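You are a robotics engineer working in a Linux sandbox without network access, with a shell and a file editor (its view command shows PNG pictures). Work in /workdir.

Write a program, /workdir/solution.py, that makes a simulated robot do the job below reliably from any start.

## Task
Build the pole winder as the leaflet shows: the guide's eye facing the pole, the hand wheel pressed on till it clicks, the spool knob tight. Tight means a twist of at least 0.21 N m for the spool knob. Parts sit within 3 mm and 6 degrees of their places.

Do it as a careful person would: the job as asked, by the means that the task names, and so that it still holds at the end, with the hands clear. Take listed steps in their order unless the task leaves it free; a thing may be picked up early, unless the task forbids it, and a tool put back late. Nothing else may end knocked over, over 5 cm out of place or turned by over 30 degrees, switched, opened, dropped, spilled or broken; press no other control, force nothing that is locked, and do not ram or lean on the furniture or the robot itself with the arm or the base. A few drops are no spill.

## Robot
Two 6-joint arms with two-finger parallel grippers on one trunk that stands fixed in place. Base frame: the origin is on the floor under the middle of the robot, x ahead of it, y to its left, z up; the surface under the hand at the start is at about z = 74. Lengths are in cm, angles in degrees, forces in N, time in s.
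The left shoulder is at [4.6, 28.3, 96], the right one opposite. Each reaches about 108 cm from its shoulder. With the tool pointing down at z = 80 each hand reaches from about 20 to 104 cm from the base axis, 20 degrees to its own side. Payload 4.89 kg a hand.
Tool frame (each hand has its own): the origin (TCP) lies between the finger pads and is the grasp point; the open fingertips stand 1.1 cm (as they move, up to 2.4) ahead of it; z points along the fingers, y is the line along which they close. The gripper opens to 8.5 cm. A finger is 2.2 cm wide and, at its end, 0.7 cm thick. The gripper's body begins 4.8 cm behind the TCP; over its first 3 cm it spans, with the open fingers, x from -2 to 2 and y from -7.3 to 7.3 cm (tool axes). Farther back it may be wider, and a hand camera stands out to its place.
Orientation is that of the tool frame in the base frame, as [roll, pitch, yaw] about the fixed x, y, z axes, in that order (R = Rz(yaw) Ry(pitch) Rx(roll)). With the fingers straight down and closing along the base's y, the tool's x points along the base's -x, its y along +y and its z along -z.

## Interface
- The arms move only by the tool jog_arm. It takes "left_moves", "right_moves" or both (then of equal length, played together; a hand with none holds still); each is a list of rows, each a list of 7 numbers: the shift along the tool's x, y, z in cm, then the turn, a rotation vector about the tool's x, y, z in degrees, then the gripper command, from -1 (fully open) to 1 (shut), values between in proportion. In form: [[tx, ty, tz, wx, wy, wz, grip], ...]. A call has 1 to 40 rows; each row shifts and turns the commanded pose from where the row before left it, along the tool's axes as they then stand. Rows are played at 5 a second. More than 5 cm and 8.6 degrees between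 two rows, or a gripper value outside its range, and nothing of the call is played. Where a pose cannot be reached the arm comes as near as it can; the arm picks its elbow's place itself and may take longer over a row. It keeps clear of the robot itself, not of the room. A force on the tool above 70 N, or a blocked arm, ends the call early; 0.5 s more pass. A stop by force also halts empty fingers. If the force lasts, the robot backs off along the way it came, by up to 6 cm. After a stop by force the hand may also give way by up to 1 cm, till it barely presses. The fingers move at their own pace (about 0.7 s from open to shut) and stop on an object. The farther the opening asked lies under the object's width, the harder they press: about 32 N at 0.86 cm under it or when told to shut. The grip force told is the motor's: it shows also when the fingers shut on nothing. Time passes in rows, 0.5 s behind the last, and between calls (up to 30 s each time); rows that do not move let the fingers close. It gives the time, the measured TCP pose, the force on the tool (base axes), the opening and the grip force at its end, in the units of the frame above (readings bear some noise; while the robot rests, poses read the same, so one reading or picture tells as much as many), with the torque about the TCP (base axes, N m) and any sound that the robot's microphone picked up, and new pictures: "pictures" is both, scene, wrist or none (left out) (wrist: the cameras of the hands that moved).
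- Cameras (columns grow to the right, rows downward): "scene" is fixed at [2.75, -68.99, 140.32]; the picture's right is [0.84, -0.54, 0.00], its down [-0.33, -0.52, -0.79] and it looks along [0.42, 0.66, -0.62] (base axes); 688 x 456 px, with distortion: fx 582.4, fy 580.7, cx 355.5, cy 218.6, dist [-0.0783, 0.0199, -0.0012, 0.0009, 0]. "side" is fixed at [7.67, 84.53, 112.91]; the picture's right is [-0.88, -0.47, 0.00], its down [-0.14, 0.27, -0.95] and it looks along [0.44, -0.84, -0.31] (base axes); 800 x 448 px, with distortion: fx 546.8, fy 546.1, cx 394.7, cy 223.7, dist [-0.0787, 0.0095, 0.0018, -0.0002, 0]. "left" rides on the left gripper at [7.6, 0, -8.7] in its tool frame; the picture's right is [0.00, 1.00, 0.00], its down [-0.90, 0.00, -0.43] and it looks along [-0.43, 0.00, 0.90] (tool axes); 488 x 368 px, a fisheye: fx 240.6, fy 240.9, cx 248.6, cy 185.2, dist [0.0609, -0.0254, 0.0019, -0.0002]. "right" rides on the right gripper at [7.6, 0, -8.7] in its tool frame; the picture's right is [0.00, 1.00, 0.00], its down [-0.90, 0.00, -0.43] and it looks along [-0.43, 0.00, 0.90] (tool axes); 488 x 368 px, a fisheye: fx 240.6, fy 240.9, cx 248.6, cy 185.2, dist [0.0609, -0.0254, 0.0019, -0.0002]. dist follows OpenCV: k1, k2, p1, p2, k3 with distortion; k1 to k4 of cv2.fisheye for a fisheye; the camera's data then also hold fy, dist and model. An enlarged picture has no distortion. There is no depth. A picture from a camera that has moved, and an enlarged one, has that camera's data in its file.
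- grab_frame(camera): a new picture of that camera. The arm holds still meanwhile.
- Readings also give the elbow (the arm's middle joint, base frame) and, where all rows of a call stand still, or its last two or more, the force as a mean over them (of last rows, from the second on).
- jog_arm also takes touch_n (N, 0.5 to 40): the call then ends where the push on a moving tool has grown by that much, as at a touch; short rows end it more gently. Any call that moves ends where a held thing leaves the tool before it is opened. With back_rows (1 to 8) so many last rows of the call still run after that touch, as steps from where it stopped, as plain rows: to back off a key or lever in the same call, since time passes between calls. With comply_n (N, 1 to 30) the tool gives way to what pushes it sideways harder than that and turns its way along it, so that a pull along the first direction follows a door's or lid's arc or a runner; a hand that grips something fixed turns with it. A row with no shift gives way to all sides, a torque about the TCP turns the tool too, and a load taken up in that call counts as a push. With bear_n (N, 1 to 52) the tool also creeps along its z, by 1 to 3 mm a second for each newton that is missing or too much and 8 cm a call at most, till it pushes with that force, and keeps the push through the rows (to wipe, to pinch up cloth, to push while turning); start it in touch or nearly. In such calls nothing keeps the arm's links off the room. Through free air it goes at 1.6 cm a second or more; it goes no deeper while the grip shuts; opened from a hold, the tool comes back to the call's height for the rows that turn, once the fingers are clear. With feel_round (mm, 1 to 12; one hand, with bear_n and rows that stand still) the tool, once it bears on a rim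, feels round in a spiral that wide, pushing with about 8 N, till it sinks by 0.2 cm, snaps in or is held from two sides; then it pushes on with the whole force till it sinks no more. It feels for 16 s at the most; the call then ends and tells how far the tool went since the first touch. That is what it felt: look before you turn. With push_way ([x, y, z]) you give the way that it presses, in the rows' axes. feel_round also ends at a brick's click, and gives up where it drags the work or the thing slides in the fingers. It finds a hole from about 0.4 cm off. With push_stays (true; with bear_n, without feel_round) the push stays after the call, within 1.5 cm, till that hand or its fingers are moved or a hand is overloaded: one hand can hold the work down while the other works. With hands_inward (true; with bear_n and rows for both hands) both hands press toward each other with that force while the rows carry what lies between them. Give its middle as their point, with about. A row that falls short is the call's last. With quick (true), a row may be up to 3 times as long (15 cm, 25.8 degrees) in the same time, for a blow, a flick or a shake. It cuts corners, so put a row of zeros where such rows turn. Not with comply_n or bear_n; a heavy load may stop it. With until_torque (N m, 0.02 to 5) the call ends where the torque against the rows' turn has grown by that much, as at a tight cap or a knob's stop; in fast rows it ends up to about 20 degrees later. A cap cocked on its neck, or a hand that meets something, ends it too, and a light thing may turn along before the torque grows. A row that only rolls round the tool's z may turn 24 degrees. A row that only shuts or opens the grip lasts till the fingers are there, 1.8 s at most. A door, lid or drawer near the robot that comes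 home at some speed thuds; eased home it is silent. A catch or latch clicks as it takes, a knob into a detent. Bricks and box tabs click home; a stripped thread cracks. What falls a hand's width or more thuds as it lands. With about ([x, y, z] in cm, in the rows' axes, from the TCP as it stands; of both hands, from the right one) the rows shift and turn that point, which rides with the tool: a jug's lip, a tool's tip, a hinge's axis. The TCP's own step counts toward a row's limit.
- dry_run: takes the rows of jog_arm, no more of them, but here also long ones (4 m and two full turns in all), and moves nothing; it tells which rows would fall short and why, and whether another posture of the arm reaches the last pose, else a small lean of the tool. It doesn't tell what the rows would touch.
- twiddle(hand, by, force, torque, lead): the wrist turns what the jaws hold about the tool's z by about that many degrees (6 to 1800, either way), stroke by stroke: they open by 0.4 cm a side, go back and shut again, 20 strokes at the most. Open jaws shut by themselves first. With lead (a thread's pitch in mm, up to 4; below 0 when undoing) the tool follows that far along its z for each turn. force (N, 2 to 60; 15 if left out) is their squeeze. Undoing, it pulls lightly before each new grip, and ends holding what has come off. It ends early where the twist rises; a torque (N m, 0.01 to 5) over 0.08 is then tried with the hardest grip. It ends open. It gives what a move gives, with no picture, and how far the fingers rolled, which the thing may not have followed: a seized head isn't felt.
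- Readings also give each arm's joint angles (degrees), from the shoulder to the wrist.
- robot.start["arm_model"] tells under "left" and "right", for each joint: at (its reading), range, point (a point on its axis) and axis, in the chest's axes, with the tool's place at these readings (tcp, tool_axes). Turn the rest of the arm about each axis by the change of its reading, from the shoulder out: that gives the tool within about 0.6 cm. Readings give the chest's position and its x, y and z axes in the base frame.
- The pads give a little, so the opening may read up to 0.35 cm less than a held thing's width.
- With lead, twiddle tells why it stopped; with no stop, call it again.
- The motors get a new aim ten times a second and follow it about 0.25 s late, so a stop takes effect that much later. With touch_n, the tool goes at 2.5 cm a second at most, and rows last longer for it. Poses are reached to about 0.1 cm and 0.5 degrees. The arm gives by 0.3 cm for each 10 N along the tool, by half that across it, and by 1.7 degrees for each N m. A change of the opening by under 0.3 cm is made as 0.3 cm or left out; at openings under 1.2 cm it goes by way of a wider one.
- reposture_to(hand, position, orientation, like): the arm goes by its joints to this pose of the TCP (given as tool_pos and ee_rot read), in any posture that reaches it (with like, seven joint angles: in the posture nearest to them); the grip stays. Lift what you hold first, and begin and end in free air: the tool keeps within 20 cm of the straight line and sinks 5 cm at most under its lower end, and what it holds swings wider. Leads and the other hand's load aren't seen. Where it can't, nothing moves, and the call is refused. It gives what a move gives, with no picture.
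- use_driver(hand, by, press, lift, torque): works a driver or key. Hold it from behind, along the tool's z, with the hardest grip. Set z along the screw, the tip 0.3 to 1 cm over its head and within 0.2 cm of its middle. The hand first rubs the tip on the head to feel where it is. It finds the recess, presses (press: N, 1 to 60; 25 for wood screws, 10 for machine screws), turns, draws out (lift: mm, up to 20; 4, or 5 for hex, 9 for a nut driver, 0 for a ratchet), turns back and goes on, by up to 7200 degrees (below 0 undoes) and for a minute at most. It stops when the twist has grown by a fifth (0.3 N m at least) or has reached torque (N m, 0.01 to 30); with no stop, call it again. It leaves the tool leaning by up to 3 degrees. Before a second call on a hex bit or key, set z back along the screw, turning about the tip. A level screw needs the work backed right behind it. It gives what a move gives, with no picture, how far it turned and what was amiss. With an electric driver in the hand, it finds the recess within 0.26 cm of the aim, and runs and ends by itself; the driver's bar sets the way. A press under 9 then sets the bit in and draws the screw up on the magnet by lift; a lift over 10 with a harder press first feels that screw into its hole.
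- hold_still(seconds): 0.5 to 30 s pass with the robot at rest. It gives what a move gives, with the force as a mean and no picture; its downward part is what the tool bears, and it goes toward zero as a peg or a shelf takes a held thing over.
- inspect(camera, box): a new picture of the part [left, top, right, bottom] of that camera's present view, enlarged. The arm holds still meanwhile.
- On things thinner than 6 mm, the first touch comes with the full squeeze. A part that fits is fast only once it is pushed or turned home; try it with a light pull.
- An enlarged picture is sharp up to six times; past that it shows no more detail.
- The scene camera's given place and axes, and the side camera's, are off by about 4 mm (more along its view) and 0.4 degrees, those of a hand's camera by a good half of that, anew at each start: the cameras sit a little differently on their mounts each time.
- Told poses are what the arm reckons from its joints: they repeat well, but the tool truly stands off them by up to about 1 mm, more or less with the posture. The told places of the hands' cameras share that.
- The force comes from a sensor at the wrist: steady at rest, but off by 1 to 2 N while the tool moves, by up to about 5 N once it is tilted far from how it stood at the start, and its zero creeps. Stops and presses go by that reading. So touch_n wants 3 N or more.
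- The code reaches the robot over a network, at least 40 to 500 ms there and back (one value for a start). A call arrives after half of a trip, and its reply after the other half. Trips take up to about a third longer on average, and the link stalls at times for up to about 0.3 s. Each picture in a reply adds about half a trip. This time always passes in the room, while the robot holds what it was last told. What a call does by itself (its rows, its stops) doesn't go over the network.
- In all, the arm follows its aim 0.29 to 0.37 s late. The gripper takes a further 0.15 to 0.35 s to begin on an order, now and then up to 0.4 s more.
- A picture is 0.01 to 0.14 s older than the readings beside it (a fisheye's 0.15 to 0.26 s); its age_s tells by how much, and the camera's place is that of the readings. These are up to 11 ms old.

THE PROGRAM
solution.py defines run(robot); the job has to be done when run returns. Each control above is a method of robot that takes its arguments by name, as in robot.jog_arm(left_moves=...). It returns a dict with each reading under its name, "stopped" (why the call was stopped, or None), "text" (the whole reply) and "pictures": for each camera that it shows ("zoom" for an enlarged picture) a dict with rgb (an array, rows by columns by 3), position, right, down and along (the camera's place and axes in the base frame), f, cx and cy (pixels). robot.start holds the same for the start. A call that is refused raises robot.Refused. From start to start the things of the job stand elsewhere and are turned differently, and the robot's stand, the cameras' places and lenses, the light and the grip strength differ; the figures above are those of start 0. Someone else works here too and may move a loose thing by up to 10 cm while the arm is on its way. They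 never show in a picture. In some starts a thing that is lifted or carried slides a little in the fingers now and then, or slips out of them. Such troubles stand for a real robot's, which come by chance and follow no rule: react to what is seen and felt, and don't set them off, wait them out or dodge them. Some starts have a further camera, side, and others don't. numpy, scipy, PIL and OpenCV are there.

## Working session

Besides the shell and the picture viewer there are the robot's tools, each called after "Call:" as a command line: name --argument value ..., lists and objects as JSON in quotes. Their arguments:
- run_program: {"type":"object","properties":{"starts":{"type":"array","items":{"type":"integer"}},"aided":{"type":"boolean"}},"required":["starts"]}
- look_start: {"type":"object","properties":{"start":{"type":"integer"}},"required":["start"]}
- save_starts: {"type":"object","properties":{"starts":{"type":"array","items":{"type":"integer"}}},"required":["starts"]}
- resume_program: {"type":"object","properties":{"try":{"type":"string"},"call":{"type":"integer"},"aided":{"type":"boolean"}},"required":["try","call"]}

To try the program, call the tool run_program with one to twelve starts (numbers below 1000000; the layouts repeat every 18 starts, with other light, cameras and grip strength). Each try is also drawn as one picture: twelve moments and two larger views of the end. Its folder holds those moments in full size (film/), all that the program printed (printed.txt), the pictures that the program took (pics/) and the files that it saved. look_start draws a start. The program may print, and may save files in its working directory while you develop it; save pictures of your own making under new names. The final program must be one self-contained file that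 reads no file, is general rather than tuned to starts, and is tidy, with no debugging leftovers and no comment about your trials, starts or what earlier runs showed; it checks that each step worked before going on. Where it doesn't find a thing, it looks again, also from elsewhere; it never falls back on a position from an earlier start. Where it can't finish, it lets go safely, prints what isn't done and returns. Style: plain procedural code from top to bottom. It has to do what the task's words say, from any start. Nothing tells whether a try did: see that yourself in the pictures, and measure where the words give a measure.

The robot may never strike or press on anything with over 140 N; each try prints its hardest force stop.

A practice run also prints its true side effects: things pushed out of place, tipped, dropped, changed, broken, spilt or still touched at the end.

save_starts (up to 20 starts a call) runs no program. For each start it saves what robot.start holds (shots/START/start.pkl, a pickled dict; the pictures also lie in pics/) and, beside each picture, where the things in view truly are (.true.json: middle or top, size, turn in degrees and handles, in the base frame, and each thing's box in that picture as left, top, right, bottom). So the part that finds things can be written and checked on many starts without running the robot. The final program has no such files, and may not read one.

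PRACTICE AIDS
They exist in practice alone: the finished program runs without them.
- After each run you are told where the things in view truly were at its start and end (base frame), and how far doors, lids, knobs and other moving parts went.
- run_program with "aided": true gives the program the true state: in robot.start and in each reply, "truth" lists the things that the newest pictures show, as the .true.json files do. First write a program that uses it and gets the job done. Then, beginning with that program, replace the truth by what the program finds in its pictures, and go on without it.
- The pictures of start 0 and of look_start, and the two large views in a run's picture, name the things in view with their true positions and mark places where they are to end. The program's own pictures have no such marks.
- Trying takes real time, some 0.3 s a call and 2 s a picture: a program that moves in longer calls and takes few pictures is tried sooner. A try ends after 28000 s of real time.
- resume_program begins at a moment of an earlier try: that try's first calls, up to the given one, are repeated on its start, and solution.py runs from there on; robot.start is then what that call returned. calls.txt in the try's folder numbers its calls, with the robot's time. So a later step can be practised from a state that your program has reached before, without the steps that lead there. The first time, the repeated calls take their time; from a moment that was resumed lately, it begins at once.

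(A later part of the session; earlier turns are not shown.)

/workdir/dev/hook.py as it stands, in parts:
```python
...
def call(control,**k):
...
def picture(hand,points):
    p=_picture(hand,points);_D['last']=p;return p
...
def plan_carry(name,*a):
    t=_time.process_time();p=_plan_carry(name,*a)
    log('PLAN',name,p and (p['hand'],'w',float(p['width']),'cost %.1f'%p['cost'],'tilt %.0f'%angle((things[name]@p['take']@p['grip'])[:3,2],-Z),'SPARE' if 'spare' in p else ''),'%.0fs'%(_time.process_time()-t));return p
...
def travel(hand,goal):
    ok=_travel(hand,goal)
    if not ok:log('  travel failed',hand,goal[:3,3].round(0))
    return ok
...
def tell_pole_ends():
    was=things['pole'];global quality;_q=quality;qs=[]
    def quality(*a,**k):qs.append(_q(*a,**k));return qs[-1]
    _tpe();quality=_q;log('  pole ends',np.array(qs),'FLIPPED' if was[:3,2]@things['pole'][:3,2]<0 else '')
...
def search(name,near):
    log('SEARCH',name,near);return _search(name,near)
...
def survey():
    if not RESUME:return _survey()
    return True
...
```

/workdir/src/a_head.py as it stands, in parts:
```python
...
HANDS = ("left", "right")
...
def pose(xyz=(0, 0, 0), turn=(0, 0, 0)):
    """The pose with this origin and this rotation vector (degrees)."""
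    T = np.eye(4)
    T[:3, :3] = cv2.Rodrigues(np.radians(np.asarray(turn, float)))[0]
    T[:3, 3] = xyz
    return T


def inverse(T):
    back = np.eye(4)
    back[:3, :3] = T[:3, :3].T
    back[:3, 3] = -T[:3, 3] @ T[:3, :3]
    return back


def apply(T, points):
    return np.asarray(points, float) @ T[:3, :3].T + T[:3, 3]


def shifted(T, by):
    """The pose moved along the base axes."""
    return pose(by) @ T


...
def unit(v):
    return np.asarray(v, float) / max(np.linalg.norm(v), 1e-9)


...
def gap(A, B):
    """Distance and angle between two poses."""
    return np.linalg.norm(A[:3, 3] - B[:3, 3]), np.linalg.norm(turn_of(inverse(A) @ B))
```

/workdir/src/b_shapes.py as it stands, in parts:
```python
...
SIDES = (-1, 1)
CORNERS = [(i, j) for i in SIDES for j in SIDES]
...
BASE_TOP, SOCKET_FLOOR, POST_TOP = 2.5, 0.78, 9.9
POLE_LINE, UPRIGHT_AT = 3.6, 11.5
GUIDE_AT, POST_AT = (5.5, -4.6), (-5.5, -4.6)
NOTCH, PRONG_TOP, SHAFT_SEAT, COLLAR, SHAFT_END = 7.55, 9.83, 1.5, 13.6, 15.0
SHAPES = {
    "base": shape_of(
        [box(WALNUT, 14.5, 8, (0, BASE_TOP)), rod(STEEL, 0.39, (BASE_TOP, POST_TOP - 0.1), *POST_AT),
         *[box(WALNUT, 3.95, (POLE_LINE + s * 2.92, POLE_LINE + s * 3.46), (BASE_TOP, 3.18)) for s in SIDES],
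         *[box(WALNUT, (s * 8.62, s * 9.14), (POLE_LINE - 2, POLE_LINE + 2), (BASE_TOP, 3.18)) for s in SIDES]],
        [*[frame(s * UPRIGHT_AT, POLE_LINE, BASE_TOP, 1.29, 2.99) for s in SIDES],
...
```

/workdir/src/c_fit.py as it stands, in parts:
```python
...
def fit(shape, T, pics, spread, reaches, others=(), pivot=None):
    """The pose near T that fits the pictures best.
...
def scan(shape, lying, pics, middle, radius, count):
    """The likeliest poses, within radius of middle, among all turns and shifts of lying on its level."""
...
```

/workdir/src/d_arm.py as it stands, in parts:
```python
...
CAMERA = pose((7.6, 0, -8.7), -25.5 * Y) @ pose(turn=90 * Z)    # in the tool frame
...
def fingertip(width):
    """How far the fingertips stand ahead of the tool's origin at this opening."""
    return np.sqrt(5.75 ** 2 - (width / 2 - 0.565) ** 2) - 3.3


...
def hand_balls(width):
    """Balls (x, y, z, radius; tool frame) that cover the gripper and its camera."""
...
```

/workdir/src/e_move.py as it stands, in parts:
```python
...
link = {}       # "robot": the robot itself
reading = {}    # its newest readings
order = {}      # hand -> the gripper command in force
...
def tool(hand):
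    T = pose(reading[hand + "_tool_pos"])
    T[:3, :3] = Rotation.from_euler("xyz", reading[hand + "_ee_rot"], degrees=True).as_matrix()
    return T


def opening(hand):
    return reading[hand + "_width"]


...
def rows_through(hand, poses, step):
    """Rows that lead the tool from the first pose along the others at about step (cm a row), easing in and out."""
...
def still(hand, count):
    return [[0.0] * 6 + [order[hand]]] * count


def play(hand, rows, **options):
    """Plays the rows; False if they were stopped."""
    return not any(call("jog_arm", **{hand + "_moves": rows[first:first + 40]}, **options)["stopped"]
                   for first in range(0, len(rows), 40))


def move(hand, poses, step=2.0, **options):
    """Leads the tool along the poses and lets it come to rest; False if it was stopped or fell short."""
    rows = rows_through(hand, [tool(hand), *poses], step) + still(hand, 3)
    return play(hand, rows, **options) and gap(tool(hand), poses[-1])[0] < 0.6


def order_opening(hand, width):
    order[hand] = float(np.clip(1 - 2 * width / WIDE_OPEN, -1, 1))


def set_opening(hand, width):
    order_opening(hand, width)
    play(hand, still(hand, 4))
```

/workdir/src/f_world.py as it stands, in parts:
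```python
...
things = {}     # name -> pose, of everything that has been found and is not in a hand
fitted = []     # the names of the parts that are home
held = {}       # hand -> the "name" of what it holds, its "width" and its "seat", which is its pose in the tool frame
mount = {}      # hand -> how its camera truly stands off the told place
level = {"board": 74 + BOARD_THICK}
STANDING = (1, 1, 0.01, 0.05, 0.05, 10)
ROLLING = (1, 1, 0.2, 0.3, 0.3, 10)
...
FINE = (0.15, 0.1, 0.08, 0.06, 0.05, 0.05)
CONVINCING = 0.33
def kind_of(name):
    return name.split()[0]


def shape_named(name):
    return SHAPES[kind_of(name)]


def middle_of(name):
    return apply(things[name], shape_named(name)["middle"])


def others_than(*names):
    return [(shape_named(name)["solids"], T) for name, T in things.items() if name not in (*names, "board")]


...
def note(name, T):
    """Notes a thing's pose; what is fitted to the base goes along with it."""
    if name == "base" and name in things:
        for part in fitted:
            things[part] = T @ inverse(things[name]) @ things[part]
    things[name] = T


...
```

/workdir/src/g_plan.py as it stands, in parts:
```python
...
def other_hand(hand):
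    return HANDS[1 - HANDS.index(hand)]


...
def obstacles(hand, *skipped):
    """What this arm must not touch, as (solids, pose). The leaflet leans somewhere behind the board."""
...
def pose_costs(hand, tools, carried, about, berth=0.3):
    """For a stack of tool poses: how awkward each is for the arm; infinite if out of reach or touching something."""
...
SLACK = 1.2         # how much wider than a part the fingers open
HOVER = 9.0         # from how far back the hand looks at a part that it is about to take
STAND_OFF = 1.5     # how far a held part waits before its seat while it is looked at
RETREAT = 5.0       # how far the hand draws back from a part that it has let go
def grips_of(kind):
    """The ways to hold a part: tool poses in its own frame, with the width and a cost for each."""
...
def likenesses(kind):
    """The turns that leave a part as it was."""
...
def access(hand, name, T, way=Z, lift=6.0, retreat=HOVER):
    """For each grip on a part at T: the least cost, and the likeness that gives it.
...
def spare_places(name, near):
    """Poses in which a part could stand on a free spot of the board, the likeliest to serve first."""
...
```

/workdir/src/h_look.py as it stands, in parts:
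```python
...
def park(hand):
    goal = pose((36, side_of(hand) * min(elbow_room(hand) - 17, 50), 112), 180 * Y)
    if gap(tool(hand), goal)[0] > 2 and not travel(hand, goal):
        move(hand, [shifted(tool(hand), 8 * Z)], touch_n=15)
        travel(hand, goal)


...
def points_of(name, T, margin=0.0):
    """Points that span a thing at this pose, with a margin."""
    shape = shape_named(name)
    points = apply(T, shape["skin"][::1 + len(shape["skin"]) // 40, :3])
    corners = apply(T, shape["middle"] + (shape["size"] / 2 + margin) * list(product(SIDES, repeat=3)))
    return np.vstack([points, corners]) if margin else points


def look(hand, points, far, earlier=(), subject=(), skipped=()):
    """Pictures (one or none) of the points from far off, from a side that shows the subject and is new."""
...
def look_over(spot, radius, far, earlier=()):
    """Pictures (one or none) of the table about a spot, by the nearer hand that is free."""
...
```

View /workdir/runs/016_start0/film.png

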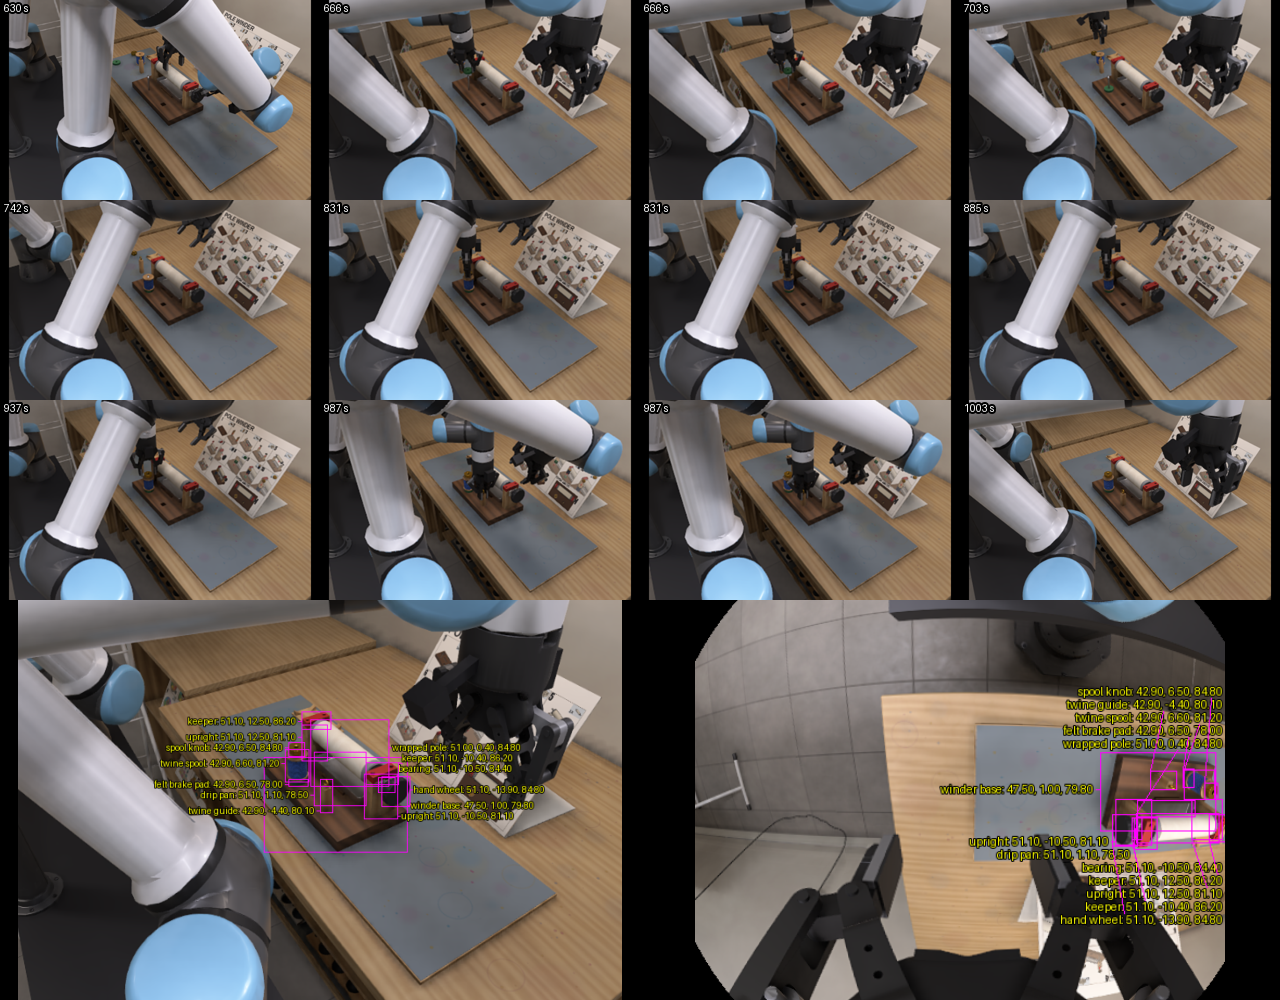

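```bash
cd /workdir
cat > solution.py <<'EOF'
import numpy as np
def run(robot):
    def kn(r): return [(t['yaw'],t['centre']) for t in r.get('truth',[]) if t['name'] in('spool knob','winder base')]
    r=robot.jog_arm(left_moves=[[0,0,0,0,0,0,1]]*4,pictures='wrist');print(r['left_moment'],r['left_joint angles'],kn(r))
    for sgn,n in((-1,8),(1,22)):
        for k in range(n):
            r=robot.jog_arm(left_moves=[[0,0,0,0,0,sgn*2.5,1]]*2+[[0,0,0,0,0,0,1]]*2,pictures='wrist')
            print(round(r['left_ee_rot'][2]),r['left_moment'][2],[y for y,c in kn(r)],r.get('heard',''),end=' | ')
        print()
EOF
```

```text
(no output)
```

Call:
resume_program --try "016_start0" --call 278 --aided true

```text
start 0: the program ran to its end; ended at 986 s after 31 calls; force stops 0; side effects: pw knob is still touched; picture: runs/017_start0/film.png
truly, at the start (base frame, cm): winder base middle [47.5, 1.0, 79.8], turned -90.0 degrees; drip pan middle [62.3, -6.7, 75.9], turned 93.0 degrees; upright middle [58.0, -21.0, 80.3], turned 170.0 degrees; bearing middle [48.8, -18.3, 76.0], turned 115.0 degrees; keeper middle [41.5, -20.0, 75.6], turned -90.0 degrees; upright middle [44.3, -28.9, 80.3], turned -99.0 degrees; bearing middle [49.3, -34.4, 76.0], turned 42.0 degrees; keeper middle [53.5, -40.1, 75.6], turned -109.0 degrees; wrapped pole middle [60.8, 27.3, 77.9], turned 0.0 degrees; felt brake pad middle [42.0, 38.1, 75.4], turned -136.0 degrees; twine spool middle [52.0, 31.2, 77.6], turned 59.0 degrees; twine guide middle [48.5, 23.5, 79.3], turned -90.0 degrees; hand wheel middle [41.5, -36.0, 76.3], turned -90.0 degrees; spool knob middle [53.4, 40.9, 75.7], turned -128.0 degrees; pole rest middle [60.5, 28.0, 75.7], turned -90.0 degrees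; winder leaflet middle [80.0, -7.2, 87.3], turned -96.0 degrees
truly, at the end (base frame, cm): winder base middle [47.5, 1.0, 79.8], turned -90.0 degrees; drip pan middle [51.1, 1.1, 78.5], turned -90.0 degrees; upright middle [51.1, -10.5, 81.1], turned 90.0 degrees; bearing middle [51.1, -10.5, 84.4], turned 90.0 degrees; keeper middle [51.1, 12.5, 86.2], turned 90.0 degrees; upright middle [51.1, 12.5, 81.1], turned 90.0 degrees; bearing middle [51.0, 12.6, 84.4], turned -90.0 degrees; keeper middle [51.1, -10.4, 86.2], turned 90.0 degrees; wrapped pole middle [51.0, 0.4, 84.8], turned 0.0 degrees; felt brake pad middle [42.9, 6.5, 78.0], turned 43.0 degrees; twine spool middle [42.9, 6.6, 81.2], turned 30.0 degrees; twine guide middle [48.5, 23.5, 79.3], turned -90.0 degrees; hand wheel middle [51.1, -13.9, 84.8], turned 0.0 degrees; spool knob middle [42.9, 6.5, 84.8], turned -121.0 degrees; winder board middle [50.0, 1.0, 74.4], turned -90.0 degrees; winder leaflet middle [80.0, -7.2, 87.3], turned -96.0 degrees
[-0.03, 0.08, -0.03] [28.6, 13.4, 0.0, 118.3, 132.4, 89.7, -78.4] [(-90.0, [47.5, 1.0, 79.8]), (-121.0, [42.9, 6.5, 84.8])]
77 -0.45 [-90.0, -121.0]  | 83 -0.27 [-90.0, -116.0]  | 88 -0.09 [-90.0, -110.0]  | 93 -0.2 [-90.0, -105.0]  | 98 -0.1 [-90.0, -100.0]  | 103 -0.14 [-90.0, -95.0]  | 108 -0.09 [-90.0, -90.0]  | 113 -0.07 [-90.0, -85.0]  | 
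108 0.07 [-90.0, -87.0]  | 103 0.16 [-90.0, -92.0]  | 98 0.17 [-90.0, -95.0]  | 94 0.2 [-90.0, -100.0]  | 88 0.14 [-90.0, -105.0]  | 83 0.17 [-90.0, -107.0]  | 78 0.21 [-90.0, -112.0]  | 74 0.18 [-90.0, -116.0]  | 68 0.22 [-90.0, -116.0]  | 64 0.2 [-90.0, -116.0]  | 59 0.08 [-90.0, -117.0]  | 53 -0.02 [-90.0, -117.0]  | 48 0.15 [-90.0, -117.0]  | 44 0.15 [-90.0, -118.0]  | 39 0.16 [-90.0, -119.0]  | 34 0.16 [-90.0, -119.0]  | 28 0.12 [-90.0, -119.0]  | 24 0.06 [-90.0, -119.0]  | 18 -0.02 [-90.0, -119.0]  | 14 0.19 [-90.0, -119.0]  | 9 0.27 [-90.0, -120.0]  | 4 0.16 [-90.0, -121.0]  |
```

```bash
cd /workdir && cat > solution.py <<'EOF'
import numpy as np
def run(robot):
    def kn(r): return [(t['yaw']) for t in r.get('truth',[]) if t['name'] in('spool knob','winder base','twine spool')]
    for t in (0.3,0.3,0.36,0.42,0.5,0.6,0.8):
        r=robot.twiddle(hand='left',by=120,force=15,torque=t,lead=1.25)
        p=robot.grab_frame(camera='left')
        print(t,r['fingers rolled'],r['strokes'],r['stopped'],r.get('heard'),kn(p),r['time'])
EOF
```

```text
(no output)
```

Call:
resume_program --try "016_start0" --call 278 --aided true

```text
start 0: the program ran to its end; ended at 1054 s after 14 calls; force stops 0; side effects: none; picture: runs/018_start0/film.png
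truly, at the start (base frame, cm): winder base middle [47.5, 1.0, 79.8], turned -90.0 degrees; drip pan middle [62.3, -6.7, 75.9], turned 93.0 degrees; upright middle [58.0, -21.0, 80.3], turned 170.0 degrees; bearing middle [48.8, -18.3, 76.0], turned 115.0 degrees; keeper middle [41.5, -20.0, 75.6], turned -90.0 degrees; upright middle [44.3, -28.9, 80.3], turned -99.0 degrees; bearing middle [49.3, -34.4, 76.0], turned 42.0 degrees; keeper middle [53.5, -40.1, 75.6], turned -109.0 degrees; wrapped pole middle [60.8, 27.3, 77.9], turned 0.0 degrees; felt brake pad middle [42.0, 38.1, 75.4], turned -136.0 degrees; twine spool middle [52.0, 31.2, 77.6], turned 59.0 degrees; twine guide middle [48.5, 23.5, 79.3], turned -90.0 degrees; hand wheel middle [41.5, -36.0, 76.3], turned -90.0 degrees; spool knob middle [53.4, 40.9, 75.7], turned -128.0 degrees; pole rest middle [60.5, 28.0, 75.7], turned -90.0 degrees; winder leaflet middle [80.0, -7.2, 87.3], turned -96.0 degrees
truly, at the end (base frame, cm): winder base middle [47.5, 1.1, 79.8], turned -90.0 degrees; drip pan middle [51.0, 1.1, 78.5], turned -90.0 degrees; upright middle [51.0, -10.4, 81.1], turned 90.0 degrees; bearing middle [51.1, -10.4, 84.4], turned 90.0 degrees; keeper middle [51.1, 12.6, 86.2], turned 90.0 degrees; upright middle [51.0, 12.6, 81.1], turned 90.0 degrees; bearing middle [51.0, 12.6, 84.4], turned -90.0 degrees; keeper middle [51.0, -10.4, 86.2], turned 90.0 degrees; wrapped pole middle [51.0, 0.5, 84.8], turned 0.0 degrees; felt brake pad middle [42.9, 6.6, 78.0], turned 43.0 degrees; twine spool middle [42.9, 6.6, 81.2], turned 30.0 degrees; twine guide middle [48.5, 23.5, 79.3], turned -90.0 degrees; hand wheel middle [51.1, -13.9, 84.8], turned 0.0 degrees; spool knob middle [42.9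, 6.6, 84.8], turned -134.0 degrees; winder board middle [50.0, 1.0, 74.4], turned -90.0 degrees; winder leaflet middle [80.0, -7.2, 87.3], turned -96.0 degrees
0.3 0.0 2 the twist at the wrist rose to the torque asked for None [-90.0, 30.0, -123.0] 950.2
0.3 1.0 2 the twist at the wrist rose to the torque asked for None [-90.0, 30.0, -124.0] 963.3
0.36 0.0 2 the twist at the wrist rose to the torque asked for None [-90.0, 30.0, -124.0] 976.3
0.42 0.0 2 the twist at the wrist rose to the torque asked for None [-90.0, 30.0, -128.0] 989.6
0.5 120.0 3 None None [-90.0, 30.0, -134.0] 1016.6
0.6 120.0 3 None None [-90.0, 30.0, -134.0] 1035.7
0.8 120.0 3 None None [-90.0, 30.0, -134.0] 1054.2
```

```bash
cd /workdir
cat > src/i_hands.py <<'EOF'
# ---------------------------------------------------------------- taking parts

def nearest_likeness(name, T, to):
    return min(T @ likenesses(kind_of(name)), key=lambda like: gap(like, to)[1])


def last_look(hand, name):
    """Notes a part's pose more exactly from where the hand is; gives the quality of the match."""
    shape, was = shape_named(name), things[name]
    pics = [picture(hand, points_of(name, was, 1.0))]
    lies_level = np.abs(was[2, :3]).max() > 0.998
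    spread = ROLLING if name == "pole" else STANDING if lies_level else (0.3, 0.3, 0.1, 4, 4, 10)
    starts = [was, *islice(scan(shape, shifted(was, middle_of(name) * [-1, -1, 0]), pics, middle_of(name), 1.5), 2)]
    T, match = best_fit(shape, starts, pics, spread, others_than(name))
    things[name] = nearest_likeness(name, T, was)
    return match


def holds(hand, width):
    return -0.85 < opening(hand) - width < 0.35 and reading[hand + "_gripper_force"] > 1.5


def let_go(hand, width):
    """Opens the fingers a little and draws the hand back along them."""
    held.pop(hand, None)
    set_opening(hand, width + SLACK)
    move(hand, [tool(hand) @ pose(-RETREAT * Z)], 1.5)


def close_on(hand, grasp, width, soft=False):
    """Leads the open hand in along its fingers and shuts it; False, and back out, if it doesn't hold that width."""
    if move(hand, [grasp @ pose(-4 * Z)], 2.0, touch_n=10) and move(hand, [grasp], 0.4, touch_n=7):
        set_opening(hand, width - 0.45 if soft else 0)
        if holds(hand, width):
            return True
    let_go(hand, width)
    return False


def take(name, plan, good_match):
    """Picks a part up as planned; False if it isn't where it was noted or doesn't come into the fingers."""
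    hand, width, grip = plan["hand"], plan["width"], plan["take"] @ plan["grip"]
    near = middle_of(name)
    order_opening(hand, width + SLACK)
    if not travel(hand, things[name] @ grip @ pose(-HOVER * Z)):
        return False
    if last_look(hand, name) < good_match:
        search(name, near)
        return False
    grasp = things[name] @ grip
    if np.isinf(pose_costs(hand, grasp[None], hand_balls(width + SLACK), obstacles(hand, name))[0]):
        return False
    if not close_on(hand, grasp, width, soft=name == "pad"):
        return False
    held[hand] = dict(name=name, width=width, seat=inverse(plan["grip"]))
    del things[name]
    move(hand, [shifted(grasp, 1.0 * Z), shifted(grasp, 6.0 * Z)], 1.5)
    return True


def steady(hand, name):
    """Holds a fitted part fast with this hand."""
    cost, turns = access(hand, name, things[name], lift=0, retreat=RETREAT)
    grips, widths, costs = grips_of(kind_of(name))
    k = np.argmin(cost + costs)
    grasp = things[name] @ turns[k] @ grips[k]
    order_opening(hand, widths[k] + SLACK)
    return np.isfinite(cost[k]) and travel(hand, grasp @ pose(-RETREAT * Z)) and close_on(hand, grasp, widths[k])


def in_hand(hand):
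    return tool(hand) @ held[hand]["seat"]


def has_lost(hand):
    """Whether the held part has left the fingers; if so, the hand draws back and the spot is noted."""
    if holds(hand, held[hand]["width"]):
        return False
    last_seen[held[hand]["name"]] = np.array([*in_hand(hand)[:2, 3], level["board"]])
    let_go(hand, held[hand]["width"])
    return True


# ---------------------------------------------------------------- seeing parts at their places
# A place is a dict: the "support" that takes the part, the part's "pose" in the support's frame, and the "depth"
# by which it slides in, against the support's z, to get there.

IN_FINGERS = (0.5, 0.1, 0.5, 0.07, 8, 0.07)


def aim(place, out=0.0):
    """The pose of a part that stands out so far from its place."""
    return things[place["support"]] @ pose(out * Z) @ place["pose"]


def way_out(place):
    return things[place["support"]][:3, 2]


def refit(name, pics, spread, screens=(), starts=()):
    """Brings a thing's pose up to date; False if the pictures don't show it near where it was."""
    T, match = best_fit(shape_named(name), [things[name], *starts], pics, spread, [*others_than(name), *screens])
    if match > CONVINCING:
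        note(name, T)
    return match > CONVINCING


def sight_support(support, pics, screens):
    """Brings the poses of the base and of a support up to date, and shifts each picture's camera so that it sees
    the support just there; False if the base isn't where it was."""
    if support == "board":
        return True
    if not refit("base", pics, STANDING, screens, [things["base"] @ pose((i, j, 0)) for i, j in CORNERS]):
        return False
    if support != "base":
        refit(support, pics, (0.15, 0.15, 0.01, 0.05, 0.05, 0.5), screens)
    for pic in pics:
        seen = fit(shape_named(support), things[support], [pic], (0.1,) * 3 + (0.01,) * 3, FINE,
                   [*others_than(support), *screens])
        pic["T"] = things[support] @ inverse(seen) @ pic["T"]
    return True


def sight_held(hand, pics):
    """Brings the held part's seat in the fingers up to date: it may have slid or turned there."""
    shape, others, seat = shape_named(held[hand]["name"]), others_than(), held[hand]["seat"]
    half = shape["size"].max() / 2
    slips = [pose(x * X) for x in np.arange(-half, half, 0.5)] + [pose(z * Z) for z in np.arange(-1, 3, 0.5)]
    slips += [pose(-down * tool(hand)[2, :3] * [1, 0, 1]) for down in np.arange(0.5, 3, 0.5)]
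    slips += [pose(1.5 * Z, turn * Y) @ pose(-1.5 * Z) for turn in range(-48, 49, 8)]
    starts = sorted(tool(hand) @ np.array(slips) @ seat, key=lambda T: -quality(shape, T, pics, others, 0.25))
    seen, _ = best_fit(shape, [in_hand(hand), *starts[:4]], pics, IN_FINGERS, others, tool(hand))
    held[hand]["seat"] = inverse(tool(hand)) @ seen


def sight_placed(name, place, pics):
    """Notes a part that stands at its place or part way out of it; False if the pictures don't show it there."""
    sight_support(place["support"], pics, [(shape_named(name)["solids"], aim(place))])
    things[name] = aim(place)
    if refit(name, pics, (0.3, 0.3, 0.3, 3, 3, 3), (), [aim(place, out) for out in np.arange(0.7, place["depth"], 0.7)]):
        return True
    del things[name]
    return False


def is_at(name, place):
    """Whether a part is noted within 3 mm and 5 degrees of its place."""
    T, goal = things[name], aim(place)
    return np.linalg.norm(T[:3, 3] - goal[:3, 3]) < 0.3 and gap(T, goal)[1] < 5


# ---------------------------------------------------------------- putting parts in

KNOB_TWIST = 0.21       # N m, the least that counts as tight
THREAD_PITCH = 1.25     # mm
THREAD_LENGTH = 0.65    # cm, by which the knob is screwed down
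LET_FALL = {"pad": 0.5}     # how far over its place a part is let go, for the hand to stay clear of the pole


def push_along(hand, way):
    return np.array(reading[hand + "_wrist_force"]) @ way


def unload(hand, way):
    """Draws back along way until the tool hardly presses."""
    for _ in range(3):
        if push_along(hand, way) > 5:
            move(hand, [shifted(tool(hand), 0.04 * (push_along(hand, way) - 2) * way)], 0.15)


def slide_in(hand, goal, way, depth):
    """Leads the held part in against way, feeling for the fit where it bears on a rim; False if it won't go home."""
    def at(out):
        return shifted(goal, out * way) @ inverse(held[hand]["seat"])

    def left_to_go():
        return (in_hand(hand) - goal)[:3, 3] @ way

    move(hand, [at(depth + STAND_OFF / 2), at(depth + 0.35)], 0.6, touch_n=10)
    for _ in range(3):
        out = left_to_go()
        stops = [tool(hand), at(max(out - 0.8, 0.3)), at(0.3), at(-0.3)] if out > 0.3 else [tool(hand), at(-0.3)]
        rows = [row for a, b, step in zip(stops, stops[1:], (0.12, 0.4, 0.12)) for row in rows_through(hand, [a, b], step)]
        play(hand, rows + still(hand, 2), touch_n=8)
        if left_to_go() < 0.2 or not holds(hand, held[hand]["width"]):
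            break
        out = left_to_go()
        play(hand, still(hand, 5), bear_n=12, feel_round=3, push_way=[float(v) for v in -way @ tool(hand)[:3, :3]])
        if left_to_go() > out - 0.15:
            break
        goal = shifted(in_hand(hand), -left_to_go() * way)
    unload(hand, way)
    return left_to_go() < 0.2


def press(hand, way):
    """Pushes against way, a little harder each time, till something clicks; False if nothing does."""
    for _ in range(10):
        if "snap" not in sounds and push_along(hand, way) < 35:
            play(hand, rows_through(hand, [tool(hand), shifted(tool(hand), -0.25 * way)], 0.1) + still(hand, 2))
    unload(hand, way)
    return "snap" in sounds


def press_wheel_on(hand, goal, way, depth):
    """Slides the wheel onto the pole, which the other hand holds, and presses it home: as it is held or, if it
    slides in the fingers, with their tips. False if it doesn't click."""
    helper = other_hand(hand)
    if not steady(helper, "pole"):
        return False
    width = opening(helper)
    sounds.clear()
    if slide_in(hand, goal, way, depth) and not press(hand, way):
        let_go(hand, held[hand]["width"])
        set_opening(hand, 0)
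        tip = min(apply(tool(hand), [(s * 1.1, 0, fingertip(0.5)) for s in SIDES]), key=lambda point: point @ way)
        on_face = shifted(tool(hand), apply(goal, SHAPES["wheel"]["size"] * Z) - tip)
        move(hand, [shifted(on_face, 1.2 * way)], 0.5, touch_n=8)
        move(hand, [shifted(on_face, -0.5 * way)], 0.15, touch_n=5)
        press(hand, way)
    let_go(helper, width)
    return "snap" in sounds


def screw_knob_on(hand, goal, depth):
    """Sets the knob on its post and turns it down till it is tight; False, with the knob held, if it won't go."""
    if not slide_in(hand, shifted(goal, THREAD_LENGTH * Z), Z, depth - THREAD_LENGTH):
        return False
    rolled = 0
    for by, margin in ((1800, 1.55), (900, 1.55), (360, 1.25)):
        reply = call("twiddle", hand=hand, by=by, torque=margin * KNOB_TWIST, lead=THREAD_PITCH)
        rolled += reply["fingers rolled"]
        if reply["stopped"]:
            break
    if "twist" in (reply["stopped"] or "") and (in_hand(hand) - goal)[2, 3] < 0.25:
        return True
    call("twiddle", hand=hand, by=-min(rolled + 120, 1800), lead=-THREAD_PITCH)
    set_opening(hand, 0)
    return False


def insert(hand, place):
    """Puts the held part into its place in the way that its kind asks for; False if it won't go home."""
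    name = held[hand]["name"]
    if place["support"] == "pole":
        return press_wheel_on(hand, aim(place), way_out(place), place["depth"])
    if name == "knob" and place["support"] == "base":
        return screw_knob_on(hand, aim(place), place["depth"])
    over = LET_FALL.get(name, 0) if place["support"] == "base" else 0
    return slide_in(hand, aim(place, over), way_out(place), place["depth"] - over)


def has_room(hand, place):
    """Whether the hand, as it holds the part now, can set it at this place and open there."""
    name, seat = held[hand]["name"], held[hand]["seat"]
    tools = [aim(place, out) @ inverse(seat) for out in (LET_FALL.get(name, 0) + 0.15, place["depth"] + STAND_OFF)]
    return np.isfinite(pose_costs(hand, np.array(tools), hand_balls(held[hand]["width"] + 0.6), obstacles(hand))).all()


def put(hand, place):
    """Carries the held part to its place, puts it in and lets go; False if it is still held, was lost or isn't seen."""
    name, width, helper = held[hand]["name"], held[hand]["width"], other_hand(hand)
    views = []
    for _ in range(4):
        waiting = aim(place, place["depth"] + STAND_OFF)
        goal = waiting @ inverse(held[hand]["seat"])
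        arrived = move(hand, [goal], 0.5, touch_n=15) if views else travel(hand, goal)
        if has_lost(hand) or not arrived:
            return False
        site = np.vstack([points_of(name, aim(place), 1.5), points_of(name, waiting, 1.0)])
        pics = look(helper, site, 30, [dict(T=tool(hand) @ CAMERA), *views], points_of(name, in_hand(hand)))
        views += pics
        pics = [picture(hand, site), *pics]
        if not sight_support(place["support"], pics, [(shape_named(name)["solids"], in_hand(hand))]):
            park(hand)
            views = []
            if has_lost(hand) or not search("base", middle_of("base")):
                return False
            park(helper)
            continue
        sight_held(hand, pics)
        if has_lost(hand) or not has_room(hand, place):
            return False
        if insert(hand, place) or hand not in held or not holds(hand, width):
            let_go(hand, width)
            last_seen[name] = aim(place)[:3, 3]
            return sight_placed(name, place, [picture(pic["hand"], points_of(name, aim(place), 2.0)) for pic in pics])
    move(hand, [aim(place, place["depth"] + STAND_OFF) @ inverse(held[hand]["seat"])], 0.5, touch_n=15)
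    return False


def on_board_at(T):
    return dict(support="board", pose=inverse(things["board"]) @ T, depth=1.0)


def put_aside(hand):
    """Sets the held part down on a free spot of the board."""
    name = held[hand]["name"]
    park(other_hand(hand))
    places = (on_board_at(T @ turn) for T in spare_places(name, tool(hand)[:3, 3]) for turn in likenesses(kind_of(name)))
    for place in islice(filter(lambda place: has_room(hand, place), places), 5):
        put(hand, place)
        if hand not in held:
            return


EOF
cat > src/j_job.py <<'EOF'
# ---------------------------------------------------------------- the job

STEPS = ("upright 1", "upright 2", "pan", "bearing 1", "bearing 2", "pole", "keeper 1", "keeper 2",
         "wheel", "pad", "spool", "knob", "guide")


def place_of(name):
    """A part's place in the winder."""
    kind, number = kind_of(name), name[-1]
    if kind == "pole":
        first, second = (apply(inverse(things["base"]) @ things[f"bearing {k}"], SHAFT_SEAT * Z) for k in (1, 2))
        return dict(support="base", pose=pose((first + second) / 2, 90 * np.cross(Z, unit(second - first))), depth=3.0)
    support, at, mouth = {
        "upright": ("base", (UPRIGHT_AT if number == "2" else -UPRIGHT_AT, POLE_LINE, SOCKET_FLOOR), BASE_TOP),
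        "pan": ("base", (0, POLE_LINE, BASE_TOP), 3.2),
        "bearing": (f"upright {number}", (0, 0, NOTCH), PRONG_TOP),
        "keeper": (f"upright {number}", (0, 0, PRONG_TOP), 10.78),
        "wheel": ("pole", (0, 0, COLLAR), SHAFT_END),
        "pad": ("base", (*POST_AT, BASE_TOP), POST_TOP),
        "spool": ("base", (*POST_AT, 3.55), POST_TOP),
        "knob": ("base", (*POST_AT, 9.04), POST_TOP),
        "guide": ("base", (*GUIDE_AT, SOCKET_FLOOR), BASE_TOP)}[kind]
    return dict(support=support, pose=pose(at), depth=mouth - at[2])


def find_again(name):
    """Finds a part that isn't noted: in its place, if it was lost there, or else wherever it lies."""
    place = place_of(name)
    near = last_seen.get(name, middle_of("base"))
    if np.linalg.norm((near - aim(place)[:3, 3])[:2]) < 4:
        pics = []
        for _ in range(2):
            pics += look_over(aim(place)[:3, 3], max(shape_named(name)["size"].max() / 2, 6), 30, pics)
        if sight_placed(name, place, pics):
            return True
    return search(name, near)


def bring(name, good_match):
    """Takes a part and puts it into its place or, on the way there, onto a spare one; False if there is no way."""
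    if name == "pole":
        tell_pole_ends()
    for hand in HANDS:
        park(hand)
    place = place_of(name)
    goal, way = aim(place, LET_FALL.get(name, 0)), way_out(place)
    hands = HANDS if name != "wheel" else ["left" if np.cross(goal[:3, 3], way)[2] > 0 else "right"]
    plan = plan_carry(name, goal, way, place["depth"], hands)
    if plan and take(name, plan, good_match):
        place = on_board_at(plan["spare"]) if "spare" in plan else place
        put(plan["hand"], dict(place, pose=place["pose"] @ plan["put"]))
        if plan["hand"] in held:
            put_aside(plan["hand"])
    return plan is not None and not held


def is_home(name):
    """Whether a part is noted in its place; if so, its pose is turned to the one of its likenesses that is meant."""
    place = place_of(name)
    things[name] = nearest_likeness(name, things[name], aim(place))
    return is_at(name, place)


def fit_part(name):
    """Brings one part to its place in the winder, in several goes if need be; False if it can't."""
    for go in range(8):
        if name not in things and not find_again(name):
            return False
        if is_home(name):
            fitted.append(name)
            return True
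        if go == 7 or not bring(name, CONVINCING if go else CLEAR):
            return False


def build():
    for name in STEPS:
        if not fit_part(name):
            break
    for hand in HANDS:
        park(hand)


def run(robot):
    link["robot"] = robot
    reading.update(robot.start)
    for hand in HANDS:
        order[hand], mount[hand] = -1.0, np.eye(4)
        move(hand, [shifted(tool(hand), max(110 - tool(hand)[2, 3], 0) * Z)], 4.0)
    if survey():
        build()
    missing = [name for name in STEPS if name not in fitted]
    print("Not done: " + ", ".join(missing) if missing else "The pole winder is built.")
EOF
```

```text
(no output)
```

```bash
cd /workdir && grep -h "detect" runs/012_start0/log.txt runs/012_start16/log.txt | cut -c1-90 | head -34
```

```text
  5    10 detect base q 0.80/0.58 [47.3  1.2 79.8] tilt 0  1s
 11    26 detect board q 0.50/0.40 [50.3  1.3 73.6] tilt 0  0s
 39    93 detect pole q 0.59/0.17 [60.9 27.3 77.8] tilt 90  6s
 39    93 detect upright 1 q 0.78/0.72 [ 44.3 -28.9  80.3] tilt 0  5s
 39    93 detect upright 2 q 0.72/0.13 [ 58.  -21.   80.3] tilt 0  7s
 39    93 detect spool q 0.75/0.08 [52.  31.2 77.7] tilt 0  2s
 39    93 detect wheel q 0.73/0.25 [ 41.5 -36.1  76.3] tilt 0  2s
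 39    93 detect keeper 1 q 0.75/0.74 [ 41.5 -20.   75.7] tilt 0  0s
 39    93 detect keeper 2 q 0.74/0.00 [ 53.5 -40.1  75.7] tilt 0  0s
 39    93 detect pan q 0.67/0.35 [62.3 -6.7 75.9] tilt 0  4s
 39    93 detect bearing 1 q 0.64/0.57 [ 49.3 -34.4  76.1] tilt 0  6s
 39    93 detect bearing 2 q 0.57/0.30 [ 48.8 -18.3  76.1] tilt 0  6s
 39    93 detect pad q 0.82/0.00 [42.  38.  75.4] tilt 0  1s
 39    93 detect knob q 0.74/0.00 [53.4 40.9 75.8] tilt 0  1s
 39    93 detect guide q 0.52/0.18 [48.6 23.4 78.5] tilt 0  3s
  5    10 detect base q 0.79/0.42 [37.7 14.9 79.8] tilt 0  1s
 10    22 detect board q 0.57/0.41 [39.9 10.3 73.6] tilt 0  0s
 38    99 detect pole q 0.54/0.15 [51.7 36.1 77.9] tilt 90  7s
 38    99 detect upright 1 q 0.71/0.14 [ 38.2 -12.   80.3] tilt 0  6s
 38    99 detect upright 2 q 0.14/0.14 [36.3  4.7 80.4] tilt 0  7s
 38    99 detect spool q 0.70/0.20 [37.5 50.  77.8] tilt 0  2s
 38    99 detect wheel q 0.73/0.15 [ 32.1 -30.7  76.4] tilt 0  3s
 38    99 detect keeper 1 q 0.72/0.68 [ 31.  -10.6  75.7] tilt 0  1s
 38    99 detect keeper 2 q 0.68/0.00 [ 35.6 -21.3  75.7] tilt 0  1s
 38    99 detect pan q 0.65/0.41 [51.4  6.3 76. ] tilt 0  4s
 38    99 detect bearing 1 q 0.52/0.33 [44.6 -9.  76.1] tilt 0  5s
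 38    99 detect bearing 2 q 0.33/0.21 [ 52.7 -16.2  76.1] tilt 0  5s
 38    99 detect pad q 0.74/0.00 [25.1 19.6 75.4] tilt 29  1s
 38    99 detect knob q 0.69/0.08 [24.7 36.7 75.3] tilt 36  1s
 38    99 detect guide q 0.56/0.23 [39.2 32.7 78.5] tilt 0  3s
 48   153 detect upright 2 q 0.14/0.13 [36.5  6.2 80.4] tilt 0  10s
 58   192 detect upright 2 q 0.29/0.27 [61.4  9.8 78.7] tilt 84 fallen 58s
 81   285 detect upright 2 q 0.20/0.18 [36.9 24.  80.4] tilt 0  2s
 81   285 detect upright 2 q 0.37/0.36 [34.7  1.6 80.2] tilt 89 fallen 8s
```

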